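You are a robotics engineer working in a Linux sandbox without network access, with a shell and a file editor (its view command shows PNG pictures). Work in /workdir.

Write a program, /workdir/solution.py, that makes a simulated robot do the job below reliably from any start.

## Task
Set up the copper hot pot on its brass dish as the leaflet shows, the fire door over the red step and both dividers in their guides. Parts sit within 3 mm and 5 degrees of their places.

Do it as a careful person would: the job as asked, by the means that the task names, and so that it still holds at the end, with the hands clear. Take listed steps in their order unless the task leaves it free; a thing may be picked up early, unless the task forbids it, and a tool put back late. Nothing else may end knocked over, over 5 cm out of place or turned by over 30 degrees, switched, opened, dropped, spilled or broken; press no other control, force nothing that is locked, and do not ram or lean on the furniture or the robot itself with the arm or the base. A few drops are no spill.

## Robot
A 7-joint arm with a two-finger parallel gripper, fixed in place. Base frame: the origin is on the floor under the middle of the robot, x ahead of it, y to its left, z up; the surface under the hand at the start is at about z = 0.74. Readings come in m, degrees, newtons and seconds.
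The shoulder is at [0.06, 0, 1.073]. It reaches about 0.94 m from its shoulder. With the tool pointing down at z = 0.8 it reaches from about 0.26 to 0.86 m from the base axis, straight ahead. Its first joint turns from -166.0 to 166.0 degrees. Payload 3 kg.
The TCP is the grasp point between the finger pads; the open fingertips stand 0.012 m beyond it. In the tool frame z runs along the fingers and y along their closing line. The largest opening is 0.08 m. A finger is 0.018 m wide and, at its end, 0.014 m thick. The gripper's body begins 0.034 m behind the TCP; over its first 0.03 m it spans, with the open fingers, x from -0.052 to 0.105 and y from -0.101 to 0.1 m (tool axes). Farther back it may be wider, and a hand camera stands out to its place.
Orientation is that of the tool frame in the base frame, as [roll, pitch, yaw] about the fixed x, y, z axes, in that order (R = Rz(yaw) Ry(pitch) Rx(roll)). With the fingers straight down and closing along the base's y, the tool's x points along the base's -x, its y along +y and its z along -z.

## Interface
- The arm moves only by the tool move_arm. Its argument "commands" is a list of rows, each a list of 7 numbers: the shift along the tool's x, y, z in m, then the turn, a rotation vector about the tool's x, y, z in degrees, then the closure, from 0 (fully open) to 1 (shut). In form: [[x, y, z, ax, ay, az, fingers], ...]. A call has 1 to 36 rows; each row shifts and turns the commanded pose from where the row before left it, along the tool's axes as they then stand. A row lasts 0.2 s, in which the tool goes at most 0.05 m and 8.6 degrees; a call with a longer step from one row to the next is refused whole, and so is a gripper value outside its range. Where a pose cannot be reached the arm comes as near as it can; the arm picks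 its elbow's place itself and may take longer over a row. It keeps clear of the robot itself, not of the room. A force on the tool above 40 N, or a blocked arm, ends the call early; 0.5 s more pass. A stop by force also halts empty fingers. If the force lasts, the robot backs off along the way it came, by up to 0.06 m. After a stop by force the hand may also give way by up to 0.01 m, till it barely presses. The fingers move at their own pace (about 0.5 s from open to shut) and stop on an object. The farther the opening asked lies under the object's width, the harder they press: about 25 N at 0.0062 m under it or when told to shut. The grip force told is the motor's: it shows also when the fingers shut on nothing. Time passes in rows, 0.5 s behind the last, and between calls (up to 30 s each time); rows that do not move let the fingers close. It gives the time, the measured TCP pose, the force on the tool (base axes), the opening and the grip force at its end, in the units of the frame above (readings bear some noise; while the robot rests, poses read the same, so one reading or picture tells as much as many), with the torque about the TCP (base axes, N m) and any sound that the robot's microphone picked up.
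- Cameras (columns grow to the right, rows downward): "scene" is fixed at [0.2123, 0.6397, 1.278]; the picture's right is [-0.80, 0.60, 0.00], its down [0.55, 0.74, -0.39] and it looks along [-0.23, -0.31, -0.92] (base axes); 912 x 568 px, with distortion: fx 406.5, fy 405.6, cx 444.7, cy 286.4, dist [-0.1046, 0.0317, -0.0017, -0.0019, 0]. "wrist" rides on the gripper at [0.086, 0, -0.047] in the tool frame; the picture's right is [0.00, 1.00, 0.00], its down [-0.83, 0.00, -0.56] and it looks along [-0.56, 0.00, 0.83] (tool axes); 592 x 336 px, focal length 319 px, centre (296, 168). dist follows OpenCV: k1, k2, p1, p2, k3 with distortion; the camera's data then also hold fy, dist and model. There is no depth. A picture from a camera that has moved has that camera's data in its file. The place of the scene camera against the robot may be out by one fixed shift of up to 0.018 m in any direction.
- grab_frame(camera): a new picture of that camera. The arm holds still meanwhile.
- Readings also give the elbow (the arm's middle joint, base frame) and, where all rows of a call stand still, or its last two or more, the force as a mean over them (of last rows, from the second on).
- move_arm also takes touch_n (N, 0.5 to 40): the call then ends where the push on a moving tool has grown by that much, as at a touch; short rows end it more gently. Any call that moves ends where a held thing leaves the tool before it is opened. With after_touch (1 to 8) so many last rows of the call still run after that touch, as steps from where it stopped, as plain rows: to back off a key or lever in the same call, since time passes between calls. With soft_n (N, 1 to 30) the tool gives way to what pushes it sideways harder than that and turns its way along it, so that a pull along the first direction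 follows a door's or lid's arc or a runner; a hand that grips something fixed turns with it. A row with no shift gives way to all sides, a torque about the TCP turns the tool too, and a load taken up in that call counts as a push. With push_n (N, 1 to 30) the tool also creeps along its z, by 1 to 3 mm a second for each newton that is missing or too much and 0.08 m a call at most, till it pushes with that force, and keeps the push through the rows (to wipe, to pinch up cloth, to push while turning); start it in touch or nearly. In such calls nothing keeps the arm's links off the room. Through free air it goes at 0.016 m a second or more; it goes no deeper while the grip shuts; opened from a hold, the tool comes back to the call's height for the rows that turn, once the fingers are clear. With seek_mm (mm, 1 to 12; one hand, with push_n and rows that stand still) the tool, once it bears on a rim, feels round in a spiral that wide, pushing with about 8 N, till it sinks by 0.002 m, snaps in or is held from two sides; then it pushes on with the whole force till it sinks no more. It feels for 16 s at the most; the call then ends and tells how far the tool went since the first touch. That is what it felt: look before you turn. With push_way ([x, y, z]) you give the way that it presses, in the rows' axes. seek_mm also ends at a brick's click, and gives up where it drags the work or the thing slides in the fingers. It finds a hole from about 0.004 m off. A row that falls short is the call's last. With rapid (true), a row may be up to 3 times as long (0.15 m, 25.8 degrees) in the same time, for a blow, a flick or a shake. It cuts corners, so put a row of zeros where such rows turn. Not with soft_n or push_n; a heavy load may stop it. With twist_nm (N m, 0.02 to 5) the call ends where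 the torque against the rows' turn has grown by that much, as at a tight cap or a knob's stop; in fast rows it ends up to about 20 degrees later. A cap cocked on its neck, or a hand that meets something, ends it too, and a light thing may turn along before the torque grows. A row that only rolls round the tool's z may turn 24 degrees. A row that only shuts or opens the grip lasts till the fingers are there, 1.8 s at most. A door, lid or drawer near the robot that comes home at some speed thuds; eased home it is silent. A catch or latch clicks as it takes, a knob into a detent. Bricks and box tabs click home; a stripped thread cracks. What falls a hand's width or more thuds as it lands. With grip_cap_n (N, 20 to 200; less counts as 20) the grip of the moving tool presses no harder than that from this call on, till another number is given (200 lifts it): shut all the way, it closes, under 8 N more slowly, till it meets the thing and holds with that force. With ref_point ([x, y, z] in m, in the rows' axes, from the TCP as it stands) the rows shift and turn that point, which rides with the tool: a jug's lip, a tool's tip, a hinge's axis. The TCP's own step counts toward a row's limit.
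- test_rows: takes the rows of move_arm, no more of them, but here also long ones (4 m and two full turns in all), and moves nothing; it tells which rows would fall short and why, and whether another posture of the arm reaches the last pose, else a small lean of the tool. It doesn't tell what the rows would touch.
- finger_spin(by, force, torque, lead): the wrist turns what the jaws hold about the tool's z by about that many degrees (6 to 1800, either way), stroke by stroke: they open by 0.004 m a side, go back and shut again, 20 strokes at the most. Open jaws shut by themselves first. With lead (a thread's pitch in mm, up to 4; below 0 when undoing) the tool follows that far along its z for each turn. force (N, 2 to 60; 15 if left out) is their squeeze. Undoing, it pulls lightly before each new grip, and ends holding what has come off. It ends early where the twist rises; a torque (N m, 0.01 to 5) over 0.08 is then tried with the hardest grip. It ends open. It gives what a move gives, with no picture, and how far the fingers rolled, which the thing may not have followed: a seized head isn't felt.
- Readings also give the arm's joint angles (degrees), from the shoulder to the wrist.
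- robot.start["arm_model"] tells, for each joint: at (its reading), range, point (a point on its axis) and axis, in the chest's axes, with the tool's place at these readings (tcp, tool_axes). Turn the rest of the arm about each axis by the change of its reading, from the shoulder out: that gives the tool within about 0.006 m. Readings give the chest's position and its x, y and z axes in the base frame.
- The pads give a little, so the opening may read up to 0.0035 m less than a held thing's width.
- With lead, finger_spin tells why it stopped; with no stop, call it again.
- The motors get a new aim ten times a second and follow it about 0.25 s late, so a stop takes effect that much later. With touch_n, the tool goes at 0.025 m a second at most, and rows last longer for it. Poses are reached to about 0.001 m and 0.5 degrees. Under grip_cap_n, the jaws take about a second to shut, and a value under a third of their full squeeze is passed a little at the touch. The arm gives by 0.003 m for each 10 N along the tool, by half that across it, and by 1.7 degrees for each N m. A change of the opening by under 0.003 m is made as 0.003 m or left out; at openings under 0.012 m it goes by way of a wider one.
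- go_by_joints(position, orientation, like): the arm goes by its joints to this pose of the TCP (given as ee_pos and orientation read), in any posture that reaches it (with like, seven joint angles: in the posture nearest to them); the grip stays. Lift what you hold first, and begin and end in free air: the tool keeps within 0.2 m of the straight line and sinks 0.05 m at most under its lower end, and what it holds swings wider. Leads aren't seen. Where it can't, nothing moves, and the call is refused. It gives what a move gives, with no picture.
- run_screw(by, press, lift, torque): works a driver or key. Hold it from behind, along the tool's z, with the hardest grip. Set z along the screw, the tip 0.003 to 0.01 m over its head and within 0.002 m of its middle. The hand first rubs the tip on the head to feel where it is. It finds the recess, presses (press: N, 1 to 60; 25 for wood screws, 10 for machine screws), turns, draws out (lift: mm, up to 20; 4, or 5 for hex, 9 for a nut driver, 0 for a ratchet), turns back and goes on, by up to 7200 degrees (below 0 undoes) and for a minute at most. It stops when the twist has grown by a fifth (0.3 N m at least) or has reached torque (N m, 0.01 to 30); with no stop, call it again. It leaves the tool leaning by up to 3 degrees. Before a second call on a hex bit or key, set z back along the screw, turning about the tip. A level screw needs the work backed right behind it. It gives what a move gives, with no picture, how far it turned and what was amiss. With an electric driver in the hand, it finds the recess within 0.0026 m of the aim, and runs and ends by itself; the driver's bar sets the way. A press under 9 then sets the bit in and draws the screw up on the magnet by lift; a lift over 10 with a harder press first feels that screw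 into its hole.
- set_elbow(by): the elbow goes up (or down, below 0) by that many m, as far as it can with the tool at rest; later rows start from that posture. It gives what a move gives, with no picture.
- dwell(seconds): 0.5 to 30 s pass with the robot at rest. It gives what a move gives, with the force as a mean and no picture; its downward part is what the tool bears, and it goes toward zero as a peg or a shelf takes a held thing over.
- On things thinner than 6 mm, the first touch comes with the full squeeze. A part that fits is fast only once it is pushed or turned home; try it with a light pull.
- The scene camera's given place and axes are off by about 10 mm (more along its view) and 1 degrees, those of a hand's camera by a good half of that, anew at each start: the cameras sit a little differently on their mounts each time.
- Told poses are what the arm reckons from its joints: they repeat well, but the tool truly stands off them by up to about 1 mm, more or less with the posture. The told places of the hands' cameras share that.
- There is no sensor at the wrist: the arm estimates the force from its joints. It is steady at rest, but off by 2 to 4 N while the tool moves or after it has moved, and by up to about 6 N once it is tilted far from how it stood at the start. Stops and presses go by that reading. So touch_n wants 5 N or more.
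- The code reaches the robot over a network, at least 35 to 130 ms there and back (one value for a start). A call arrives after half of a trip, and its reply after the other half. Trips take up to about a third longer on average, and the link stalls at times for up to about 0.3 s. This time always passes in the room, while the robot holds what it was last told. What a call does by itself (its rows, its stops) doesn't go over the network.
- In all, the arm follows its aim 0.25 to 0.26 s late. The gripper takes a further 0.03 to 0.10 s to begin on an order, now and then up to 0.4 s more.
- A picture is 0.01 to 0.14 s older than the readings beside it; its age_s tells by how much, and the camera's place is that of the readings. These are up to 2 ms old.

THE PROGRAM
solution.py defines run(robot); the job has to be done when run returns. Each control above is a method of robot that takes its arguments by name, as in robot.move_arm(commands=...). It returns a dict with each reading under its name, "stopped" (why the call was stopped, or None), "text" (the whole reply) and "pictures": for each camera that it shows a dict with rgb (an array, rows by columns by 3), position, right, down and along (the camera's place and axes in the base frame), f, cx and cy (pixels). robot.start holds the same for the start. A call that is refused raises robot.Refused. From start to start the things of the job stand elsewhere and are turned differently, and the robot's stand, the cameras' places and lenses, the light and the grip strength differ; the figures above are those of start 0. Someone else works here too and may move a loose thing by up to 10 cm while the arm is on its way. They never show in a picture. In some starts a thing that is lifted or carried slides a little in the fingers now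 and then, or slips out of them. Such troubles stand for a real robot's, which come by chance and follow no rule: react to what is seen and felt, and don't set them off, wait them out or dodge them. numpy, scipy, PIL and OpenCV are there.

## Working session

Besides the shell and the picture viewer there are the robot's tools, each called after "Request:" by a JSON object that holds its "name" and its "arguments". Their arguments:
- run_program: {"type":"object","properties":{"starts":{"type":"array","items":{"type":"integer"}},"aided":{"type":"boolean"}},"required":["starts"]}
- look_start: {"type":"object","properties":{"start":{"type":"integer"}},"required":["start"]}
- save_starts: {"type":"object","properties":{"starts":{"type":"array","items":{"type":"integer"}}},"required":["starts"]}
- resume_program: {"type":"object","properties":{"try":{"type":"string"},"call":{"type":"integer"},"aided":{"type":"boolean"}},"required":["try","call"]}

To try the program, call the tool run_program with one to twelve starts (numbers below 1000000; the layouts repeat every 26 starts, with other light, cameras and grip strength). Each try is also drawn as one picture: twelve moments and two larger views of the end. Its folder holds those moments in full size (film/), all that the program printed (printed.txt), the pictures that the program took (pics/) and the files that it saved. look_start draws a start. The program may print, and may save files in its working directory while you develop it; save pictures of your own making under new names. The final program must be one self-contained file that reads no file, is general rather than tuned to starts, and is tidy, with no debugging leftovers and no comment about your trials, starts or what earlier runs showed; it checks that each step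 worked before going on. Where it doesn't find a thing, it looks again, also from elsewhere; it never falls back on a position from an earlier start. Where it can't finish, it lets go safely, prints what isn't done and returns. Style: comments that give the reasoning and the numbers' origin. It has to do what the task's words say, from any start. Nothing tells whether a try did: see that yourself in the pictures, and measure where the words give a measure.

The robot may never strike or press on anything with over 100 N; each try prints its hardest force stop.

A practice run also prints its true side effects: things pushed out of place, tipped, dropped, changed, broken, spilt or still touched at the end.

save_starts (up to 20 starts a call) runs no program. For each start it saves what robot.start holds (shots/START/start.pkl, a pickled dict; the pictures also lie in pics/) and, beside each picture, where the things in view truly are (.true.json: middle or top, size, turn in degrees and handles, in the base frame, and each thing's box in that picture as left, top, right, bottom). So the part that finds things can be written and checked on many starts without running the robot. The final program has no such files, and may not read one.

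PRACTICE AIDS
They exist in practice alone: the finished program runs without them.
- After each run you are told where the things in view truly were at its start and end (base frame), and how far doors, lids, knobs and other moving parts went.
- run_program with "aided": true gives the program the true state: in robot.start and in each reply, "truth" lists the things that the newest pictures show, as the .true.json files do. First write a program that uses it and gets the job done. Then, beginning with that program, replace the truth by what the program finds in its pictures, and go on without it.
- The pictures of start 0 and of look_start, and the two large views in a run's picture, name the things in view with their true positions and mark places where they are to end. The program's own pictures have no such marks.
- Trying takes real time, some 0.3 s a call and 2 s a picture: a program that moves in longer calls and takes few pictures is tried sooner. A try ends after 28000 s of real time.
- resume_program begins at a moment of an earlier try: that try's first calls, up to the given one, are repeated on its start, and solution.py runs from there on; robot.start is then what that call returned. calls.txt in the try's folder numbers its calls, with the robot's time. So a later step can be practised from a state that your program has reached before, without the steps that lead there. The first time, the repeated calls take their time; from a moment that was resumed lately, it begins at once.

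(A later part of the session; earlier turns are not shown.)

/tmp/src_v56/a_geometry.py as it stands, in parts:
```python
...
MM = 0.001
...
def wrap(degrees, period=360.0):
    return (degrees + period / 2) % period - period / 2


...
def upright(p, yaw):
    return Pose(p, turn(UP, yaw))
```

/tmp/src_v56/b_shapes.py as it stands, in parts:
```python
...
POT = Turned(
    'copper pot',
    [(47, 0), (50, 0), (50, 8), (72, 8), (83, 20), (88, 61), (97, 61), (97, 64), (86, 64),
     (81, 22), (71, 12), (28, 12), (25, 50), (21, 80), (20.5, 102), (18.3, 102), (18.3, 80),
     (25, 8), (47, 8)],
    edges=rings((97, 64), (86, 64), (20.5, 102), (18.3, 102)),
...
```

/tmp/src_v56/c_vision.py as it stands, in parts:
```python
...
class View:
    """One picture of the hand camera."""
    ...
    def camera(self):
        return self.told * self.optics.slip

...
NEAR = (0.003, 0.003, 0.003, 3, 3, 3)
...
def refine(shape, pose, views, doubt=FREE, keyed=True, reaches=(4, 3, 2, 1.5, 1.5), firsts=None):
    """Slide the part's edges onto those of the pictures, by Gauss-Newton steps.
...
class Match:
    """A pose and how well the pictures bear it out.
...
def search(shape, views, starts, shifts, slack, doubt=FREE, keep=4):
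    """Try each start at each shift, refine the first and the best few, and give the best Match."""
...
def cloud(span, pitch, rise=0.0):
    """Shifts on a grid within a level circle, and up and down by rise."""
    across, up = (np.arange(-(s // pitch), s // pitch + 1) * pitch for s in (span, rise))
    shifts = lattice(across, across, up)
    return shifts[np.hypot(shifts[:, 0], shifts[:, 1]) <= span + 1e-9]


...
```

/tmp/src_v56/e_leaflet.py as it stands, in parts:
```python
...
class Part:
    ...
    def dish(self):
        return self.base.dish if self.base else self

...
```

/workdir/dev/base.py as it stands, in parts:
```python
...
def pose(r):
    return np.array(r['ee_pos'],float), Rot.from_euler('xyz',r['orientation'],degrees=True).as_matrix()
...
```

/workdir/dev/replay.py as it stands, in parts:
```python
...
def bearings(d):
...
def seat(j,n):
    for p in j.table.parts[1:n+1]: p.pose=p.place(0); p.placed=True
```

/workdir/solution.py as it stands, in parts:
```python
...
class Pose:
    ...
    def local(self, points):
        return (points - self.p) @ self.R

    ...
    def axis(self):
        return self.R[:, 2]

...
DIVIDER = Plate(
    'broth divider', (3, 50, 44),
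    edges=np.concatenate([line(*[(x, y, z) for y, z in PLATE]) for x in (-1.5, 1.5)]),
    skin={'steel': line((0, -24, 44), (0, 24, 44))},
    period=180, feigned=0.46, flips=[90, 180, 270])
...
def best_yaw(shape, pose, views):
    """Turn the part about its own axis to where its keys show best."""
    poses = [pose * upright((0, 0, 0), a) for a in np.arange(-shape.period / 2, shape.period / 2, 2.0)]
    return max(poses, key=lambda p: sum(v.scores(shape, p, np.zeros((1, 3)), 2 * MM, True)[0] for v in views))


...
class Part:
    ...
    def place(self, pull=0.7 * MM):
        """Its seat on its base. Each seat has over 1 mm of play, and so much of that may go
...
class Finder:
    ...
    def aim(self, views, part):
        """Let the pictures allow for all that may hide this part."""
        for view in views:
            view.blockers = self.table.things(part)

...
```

View /workdir/runs/056_start1082/film.png

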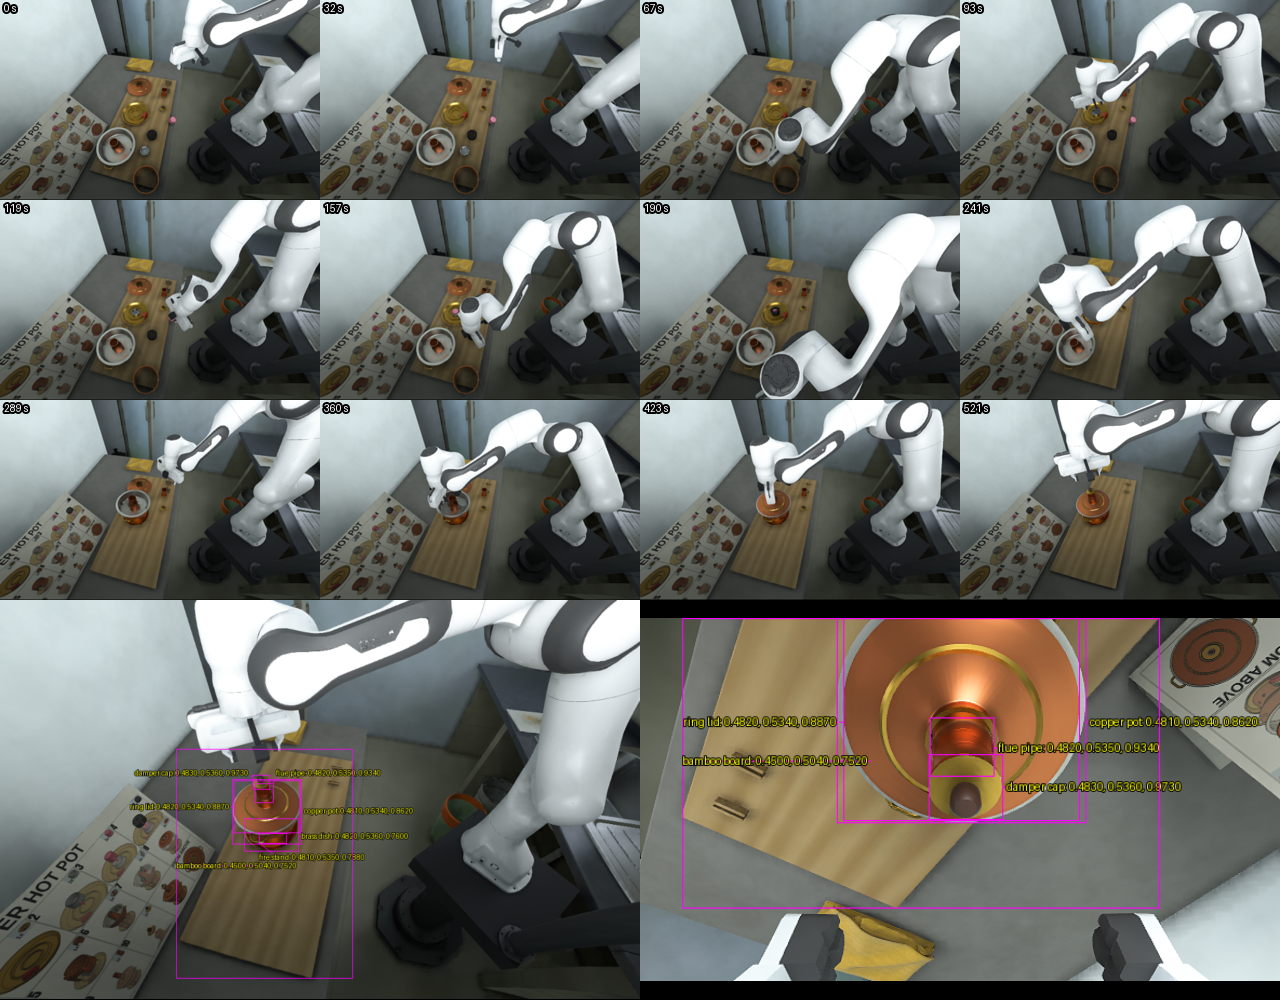

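```bash
cd /workdir && ls runs/056_start1082/film; time python3 dev/door.py 056 /tmp/d.png 1082:0.482,0.536,-45; grep -n "def seated" -B22 -A 22 solution.py
```

```text
00_0s.png
01_32s.png
02_67s.png
03_93s.png
04_119s.png
05_157s.png
06_190s.png
07_241s.png
08_289s.png
09_360s.png
10_423s.png
11_521s.png
1082 dish est-true [ 0.2 -0.4] | holder#13 1.1mm |  block#18 2.0mm | r ring#28 1.0mm |  stand#28 0.9mm -1.9° | er pot#33 0.8mm -2.1° | ivider#38 2.3mm -1.5° | ivider#43 2.0mm -1.5°
1093-        toward the dish's axis, so that errors do not add up along the stack."""
1094-        base, dish = self.base.pose, self.dish.pose
1095-        back = (dish.p - base.p) * [1, 1, 0]
1096-        back = back * min(1, pull / (np.linalg.norm(back) + 1e-9))
1097-        askew = wrap(base.yaw - dish.yaw, 180) * bool(self.base.shape.period)
1098-        if self.base.shape is STAND:
1099-            # Its turn is both set and measured to a degree, so half of what shows is the measuring.
1100-            askew -= np.clip(askew / 2, -1, 1)
1101-        return upright(base.p + back, dish.yaw + askew) * self.seat
1102-
1103-    def goals(self):
1104-        """The poses in which to put it down on its seat."""
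1105-        place = self.place()
1106-        miss = self.pose.p - place.p
1107-        if self.seatings and np.linalg.norm(miss) < 0.003:
1108-            # It is only being set truer. The arm's errors partly repeat, so aim against half of the last one.
1109-            place = place.shifted(-miss * [0.5, 0.5, 0])
1110-        return [place * upright((0, 0, 0), a) for a in range(0, 360, self.shape.period or 15)]
1111-
1112-    def turn_from(self, pose):
1113-        return abs(wrap(self.pose.yaw - pose.yaw, self.shape.period)) if self.shape.period else 0
1114-
1115:    def seated(self):
1116-        """Whether it is within the task's 3 mm and 5 degrees of its seat, less a degree for the measuring."""
1117-        if not self.base:
1118-            return True
1119-        place = self.place(0)
1120-        off = np.linalg.norm(place.local(self.middle) - self.shape.middle)
1121-        # Only a divider's top edge shows clearly. Its guides keep it more upright than pictures can tell.
1122-        if off > 0.003 or self.pose.tilt > (8 if self.shape is DIVIDER else 4) or self.turn_from(place) > 4:
1123-            return False
1124-        if self.knocked or not self.true:
1125-            return True
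1126-        # Errors add up along the stack, so it is worth another try to get it truer to the dish.
1127-        # The demand eases with each try.
1128-        off, ease = np.linalg.norm((self.pose.p - self.dish.pose.p)[:2]), 0.7 * (self.seatings - 1)
1129-        return off < self.true + ease * MM and self.turn_from(self.dish.pose) < 2.2 + ease
1130-
1131-
1132-def leaflet():
1133-    """The parts in the order of the leaflet's steps."""
1134-    dish = Part(DISH)
1135-    holder = Part(HOLDER, dish, (0, 0, 5), entry=4, width=48, tip=10, waist=(11, 48))
1136-    block = Part(BLOCK, holder, (0, 0, 4), entry=19, falls=range(13), width=37, tip=13, waist=(14, 37))
1137-    burner = Part(BURNER, holder, (0, 0, 14), entry=17, width=56, tip=10, waist=(12, 56),
real	0m23.564s
user	0m23.280s
sys	0m0.265s
```

```bash
cd /workdir && cat > dev/potyaw.py <<'E'
exec(open('/workdir/dev/replay.py').read())
d=sys.argv[1]; j,P=bearings(d); T=j.table; V=[View(p,.08,j.optics) for p in P]
seat(j,5); pot=T.parts[5]; print(len(P),'dish yaw %.1f'%T.dish.pose.yaw,pot.name)
for i in range(int(sys.argv[2]),len(V)):
    v=V[i]
    if np.linalg.norm(np.cross(pot.middle-v.camera.p,v.camera.axis))>.12: continue
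    m=search(POT,[v],[pot.pose],cloud(3*MM,MM,MM),MM,NEAR)
    out=[]
    for a in (-6,-3,0,3,6):
        q=refine(POT,m.pose*upright((0,0,0),a),[v]); mm=Match(POT,q,[v]); out.append((mm.score,wrap(q.yaw-T.dish.pose.yaw,180),mm.edges))
    s,y,e=max(out); print(i,'call',P[i]['call'],'%.1f e%.2f'%(y,e),(m.pose.p-pot.pose.p)*1000,' '.join('%.1f'%o[1] for o in out))
E
python3 dev/potyaw.py 056_start1082 31; sed -n 150,230p runs/056_start1082/calls.txt | tr '\n' ';'
```

```text
60 dish yaw -44.9 copper pot
33 call 139 -2.2 e0.78 [-0.3  0.2 -0.5] -6.9 -2.2 -0.7 4.0 5.4
34 call 141 -0.9 e0.79 [-0.6  0.4 -0.4] -6.8 -2.2 -0.9 3.9 5.4
38 call 162 -2.3 e0.75 [ 0.1 -0.  -0.6] -5.9 -2.3 0.2 2.7 5.3
39 call 164 -0.5 e0.75 [-0.2  0.3 -0.4] -5.8 -2.7 -0.5 3.1 5.4
43 call 184 -2.6 e0.76 [-0.3  0.2 -0.4] -6.1 -2.6 -0.9 2.6 5.0
44 call 187 -2.5 e0.72 [-0.1  0.5 -0.6] -6.0 -2.5 -0.5 2.9 5.4
48 call 207 2.1 e0.50 [-1.4 -1.9  0.1] -5.9 -2.1 0.5 2.1 5.7
49 call 209 7.1 e0.49 [-1.8 -1.7 -0.3] -5.4 -3.5 -0.8 2.1 7.1
53 call 227 6.5 e0.37 [-1.7 -1.5 -0.3] -5.9 -3.8 0.1 2.4 6.5
54 call 230 2.8 e0.35 [-1.2 -1.1 -0.6] -6.0 -3.2 0.2 2.8 6.1
58 call 248 3.8 e0.41 [-1.7 -1.8  0.2] -5.7 -2.5 0.4 3.8 6.5
59 call 250 5.4 e0.38 [-1.3 -1.1 -0.2] -6.3 -2.7 -0.4 3.7 5.4
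150 373.5 s move_arm;151 376.4 s move_arm;152 376.5 s grab_frame;153 380.8 s move_arm;154 381.0 s grab_frame;155 386.0 s move_arm;156 386.1 s grab_frame;157 390.5 s move_arm;158 390.6 s grab_frame;159 395.4 s move_arm;160 395.5 s grab_frame;161 396.8 s move_arm;162 399.5 s move_arm;163 401.0 s move_arm;164 403.5 s move_arm;165 408.0 s move_arm;166 409.4 s move_arm;167 417.2 s move_arm;168 420.5 s move_arm;169 421.5 s move_arm;170 423.4 s move_arm;171 425.9 s move_arm;172 426.0 s grab_frame;173 430.4 s move_arm;174 430.6 s grab_frame;175 438.6 s move_arm;176 438.7 s grab_frame;177 443.1 s move_arm;178 443.4 s grab_frame;179 447.6 s move_arm;180 447.8 s grab_frame;181 449.2 s move_arm;182 451.8 s move_arm;183 453.4 s move_arm;184 456.3 s move_arm;185 460.4 s move_arm;186 462.2 s move_arm;187 465.2 s move_arm;188 466.3 s move_arm;189 468.1 s move_arm;190 470.2 s move_arm;191 470.4 s grab_frame;192 474.6 s move_arm;193 474.8 s grab_frame;194 481.4 s move_arm;195 481.6 s grab_frame;196 485.9 s move_arm;197 486.1 s grab_frame;198 490.9 s move_arm;199 491.1 s grab_frame;200 492.5 s move_arm;201 495.1 s move_arm;202 496.2 s move_arm;203 498.9 s move_arm;204 503.4 s move_arm;205 505.4 s move_arm;206 508.3 s move_arm;207 509.3 s move_arm;208 511.4 s move_arm;209 513.9 s move_arm;210 514.1 s grab_frame;211 518.4 s move_arm;212 518.5 s grab_frame;213 520.5 s move_arm;
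```

```bash
cd /workdir && sed -n 1060,1160p solution.py; sed -n 1,60p solution.py
```

```text
                at = DIVIDER.middle + UP * (high / 2 - 0.003)
                grips += [Grip(DIVIDER.flipped(Pose(), flip) * Pose(at, pointing_down(heading, lean)),
                               self.width if heading % 180 else across, 3) for lean in range(-24, 25, 8)]
            return grips
        if not len(self.waist):
            return []
        height, width = self.waist
        axes = [pointing_down(a, lean) for a in self.headings() for lean in range(-160, 161, 8)]
        return [Grip(Pose(height * UP - back * R[:, 2], R), width, back / 0.008)
                for R in axes for back in (0, 0.004, 0.008)]

    def pinches(self):
        """Grips across it as it lies, from any side. They serve only to shift it."""
        if self.shape is DIVIDER:
            return self.rescue_grips()
        grips, hull = [], self.pose(self.shape.hull) - self.middle
        for heading in heading_of(self.pose.axis) + np.arange(0, 360, 15):
            across = level(heading + 90)
            ends = hull @ across
            centre = self.middle + across * (ends.max() + ends.min()) / 2
            # A round wall has to be taken near its middle; flat ends hold anywhere.
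            backs = (0, 4, 8, 14, 20) if abs(across @ self.pose.axis) > 0.99 else (0, 4, 8)
            axes = [pointing_down(heading, lean) for lean in range(-56, 57, 8)]
            grips += [Grip(self.pose.inverse() * Pose(centre - back * MM * R[:, 2], R), np.ptp(ends),
                           back / 8, square=False) for R in axes for back in backs]
        return [grip for grip in grips if grip.width < WIDE - 0.004]

    @property
    def dish(self):
        return self.base.dish if self.base else self

    def place(self, pull=0.7 * MM):
        """Its seat on its base. Each seat has over 1 mm of play, and so much of that may go
        toward the dish's axis, so that errors do not add up along the stack."""
        base, dish = self.base.pose, self.dish.pose
        back = (dish.p - base.p) * [1, 1, 0]
        back = back * min(1, pull / (np.linalg.norm(back) + 1e-9))
        askew = wrap(base.yaw - dish.yaw, 180) * bool(self.base.shape.period)
        if self.base.shape is STAND:
            # Its turn is both set and measured to a degree, so half of what shows is the measuring.
            askew -= np.clip(askew / 2, -1, 1)
        return upright(base.p + back, dish.yaw + askew) * self.seat

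    def goals(self):
        """The poses in which to put it down on its seat."""
        place = self.place()
        miss = self.pose.p - place.p
        if self.seatings and np.linalg.norm(miss) < 0.003:
            # It is only being set truer. The arm's errors partly repeat, so aim against half of the last one.
            place = place.shifted(-miss * [0.5, 0.5, 0])
        return [place * upright((0, 0, 0), a) for a in range(0, 360, self.shape.period or 15)]

    def turn_from(self, pose):
        return abs(wrap(self.pose.yaw - pose.yaw, self.shape.period)) if self.shape.period else 0

    def seated(self):
        """Whether it is within the task's 3 mm and 5 degrees of its seat, less a degree for the measuring."""
        if not self.base:
            return True
        place = self.place(0)
        off = np.linalg.norm(place.local(self.middle) - self.shape.middle)
        # Only a divider's top edge shows clearly. Its guides keep it more upright than pictures can tell.
        if off > 0.003 or self.pose.tilt > (8 if self.shape is DIVIDER else 4) or self.turn_from(place) > 4:
            return False
        if self.knocked or not self.true:
            return True
        # Errors add up along the stack, so it is worth another try to get it truer to the dish.
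        # The demand eases with each try.
        off, ease = np.linalg.norm((self.pose.p - self.dish.pose.p)[:2]), 0.7 * (self.seatings - 1)
        return off < self.true + ease * MM and self.turn_from(self.dish.pose) < 2.2 + ease


def leaflet():
    """The parts in the order of the leaflet's steps."""
    dish = Part(DISH)
    holder = Part(HOLDER, dish, (0, 0, 5), entry=4, width=48, tip=10, waist=(11, 48))
    block = Part(BLOCK, holder, (0, 0, 4), entry=19, falls=range(13), width=37, tip=13, waist=(14, 37))
    burner = Part(BURNER, holder, (0, 0, 14), entry=17, width=56, tip=10, waist=(12, 56),
                  hides=(holder, block))
    stand = Part(STAND, dish, (0, 0, 5), entry=13, width=4, tip=28, true=1.4)
    pot = Part(POT, stand, (0, 0, 54), entry=8, width=44, tip=72, hides=(dish, burner, stand), true=1.8)
    near, far = (Part(DIVIDER, pot, (0, y, 12), entry=38, falls=range(23), width=3, tip=24)
                 for y in (-54, 54))
    lid = Part(LID, pot, (0, 0, 58), entry=44, width=52, tip=28, hides=(pot, near, far), true=2.1)
    # Pressed on its top, the loose stack shifts. Heights are known to 1.5 mm, so the last two
    # are let go that much early.
    flue = Part(FLUE, pot, (0, 0, 92), entry=10, falls=[1.5], width=38, tip=30, waist=(34, 39))
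    cap = Part(CAP, flue, (0, 0, 56.5), entry=7, falls=[1.5], width=16, tip=15, waist=(8, 42))
    return [dish, holder, block, burner, stand, pot, near, far, lid, flue, cap]


# ---------------------------------------------------------------- the table

class Table:
    """The board, what is known to stand on it, and the room that this leaves."""

    WALL = -0.52   # in the board's frame; the true wall is some 0.05 m farther left

    def __init__(self):
        self.parts = leaflet()
        self.dish = self.parts[0]
"""Set up the copper hot pot on its brass dish, in the order of the leaflet.

Each part is known by its shape. The hand camera, calibrated on the dish, finds it by laying
that shape's edges over pictures from two sides. The hand then takes it with a grip that has
room at both ends of the way, lowers it by touch into its seat and lets go. Two more pictures
tell whether it sits right; if it does not, or has been moved or dropped, it is found and taken
again. Lengths are in m and angles in degrees, unless a comment says otherwise.
"""

import collections
import contextlib
import functools
import itertools

import cv2
import numpy as np
from scipy.spatial.transform import Rotation

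MM = 0.001
UP = np.array([0.0, 0.0, 1.0])


# ---------------------------------------------------------------- geometry

def turn(axis, degrees):
    """The rotation matrix for a turn about a unit axis."""
    return Rotation.from_rotvec(np.asarray(axis, float) * np.radians(degrees)).as_matrix()


def unit(v):
    return v / (np.linalg.norm(v, axis=-1, keepdims=True) + 1e-12)


def level(degrees):
    """The level unit vector that points toward this heading."""
    return np.array([np.cos(np.radians(degrees)), np.sin(np.radians(degrees)), 0.0])


def heading_of(v):
    return float(np.degrees(np.arctan2(v[1], v[0])))


def wrap(degrees, period=360.0):
    return (degrees + period / 2) % period - period / 2


def angle_between(a, b):
    return float(np.degrees(np.arccos(np.clip(np.dot(unit(a), unit(b)), -1, 1))))


def swing(a, b):
    """The shortest rotation that takes direction a to direction b."""
    axis = np.cross(a, b)
    if np.linalg.norm(axis) < 1e-9:
        axis = np.cross(a, [0.6, 0.8, 0.0])
    return turn(unit(axis), angle_between(a, b))


def lattice(*ranges):
    """All points with their x, y, z taken from the three lists."""
```

```bash
cd /workdir && cat > dev/divpot.py <<'E'
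# divpot.py run_dir: each divider against its guides in the pot, both measured in the same two pictures
exec(open('/workdir/dev/replay.py').read())
d=sys.argv[1]; j,P=bearings(d); T=j.table; V=[View(p,.08,j.optics) for p in P]
def meet(ids):
    M=[np.eye(3)-np.outer(V[i].camera.axis,V[i].camera.axis) for i in ids]
    return np.linalg.lstsq(sum(M),sum(m@V[i].camera.p for m,i in zip(M,ids)),rcond=None)[0]
seat(j,5); pot=T.parts[5]; nominal=pot.pose; o=d[-4:]
for p in T.parts[6:8]:
    pot.pose=nominal; p.pose=p.place(0)
    c=[i for i in range(10,len(V)-1) if V[i].camera.axis@V[i+1].camera.axis<.95 and np.linalg.norm(meet([i,i+1])-p.middle)<.02
       and abs(np.linalg.norm(V[i].camera.p-p.middle)-.15-p.shape.radius)<.05]
    if not c: o+=' | ?'; continue
    i=c[-1]; vs=V[i:i+2]; j.finder.aim(vs,pot)
    m=search(POT,vs,[nominal],cloud(4*MM,MM,MM),MM,NEAR); q=refine(POT,best_yaw(POT,m.pose,vs),vs)
    pot.pose=q; place=upright(q.p,T.dish.pose.yaw+wrap(q.yaw-T.dish.pose.yaw,180))*p.seat; p.pose=place
    j.finder.aim(vs,p); m=search(DIVIDER,vs,[place],cloud(5*MM,MM,MM),MM,NEAR)
    off=place.local(m.pose(DIVIDER.middle))-DIVIDER.middle
    o+=' | #%d %.1f mm %s turn %+.1f tilt %.1f e%.2f'%(i,1000*np.linalg.norm(off),off*1000,wrap(m.pose.yaw-place.yaw,180),min(m.pose.tilt,180-m.pose.tilt),m.edges)
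print(o)
E
nproc; ls -d runs/056_* | xargs -n1 basename | xargs -P 4 -n1 python3 dev/divpot.py | sort; cmp solution.py /tmp/sol_v56.py && cmp solution.py runs/056_start1084/solution.py && echo unchanged
```

```text
2
1075 | #43 1.5 mm [-0.3  1.5  0.1] turn -0.6 tilt 0.1 e0.70 | #48 0.7 mm [-0.6  0.1 -0.4] turn +0.9 tilt 0.1 e0.81
1076 | #41 0.6 mm [-0.2 -0.5 -0.2] turn -0.0 tilt 0.1 e0.67 | #46 1.9 mm [ 0.  -1.9 -0.1] turn -0.2 tilt 0.6 e0.66
1077 | #41 0.8 mm [ 0.2  0.7 -0.3] turn +0.1 tilt 0.2 e0.72 | #46 0.3 mm [ 0.2 -0.  -0.3] turn -0.0 tilt 0.1 e0.79
1078 | #53 0.7 mm [-0.2 -0.6 -0.3] turn -0.7 tilt 0.2 e0.69 | #58 0.8 mm [-0.3 -0.7 -0.2] turn +0.0 tilt 0.1 e0.77
1079 | #45 0.3 mm [ 0.2  0.1 -0.2] turn +0.3 tilt 0.1 e0.74 | #50 1.1 mm [-0.   1.  -0.4] turn +0.2 tilt 0.1 e0.80
1080 | #39 1.0 mm [-0.3 -0.9 -0.4] turn -0.6 tilt 0.3 e0.61 | #44 1.1 mm [ 0.4  0.8 -0.5] turn -0.4 tilt 0.3 e0.71
1081 | #38 2.0 mm [ 0.5 -1.9 -0.5] turn +0.1 tilt 0.2 e0.70 | #43 1.0 mm [ 0.9  0.2 -0.2] turn -1.0 tilt 0.4 e0.74
1082 | #38 1.7 mm [ 0.5  1.6 -0.3] turn -0.2 tilt 0.1 e0.68 | #43 0.8 mm [ 0.7  0.3 -0.4] turn +0.0 tilt 0.1 e0.70
1083 | #46 0.4 mm [-0.2  0.1 -0.3] turn +0.2 tilt 0.1 e0.73 | #51 1.0 mm [-1.   0.1 -0.1] turn +0.1 tilt 0.2 e0.78
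1084 | #38 1.2 mm [-0.2 -1.1 -0.3] turn -0.3 tilt 0.2 e0.69 | #43 1.2 mm [-1.1 -0.2 -0.4] turn +0.3 tilt 0.1 e0.78
unchanged
```

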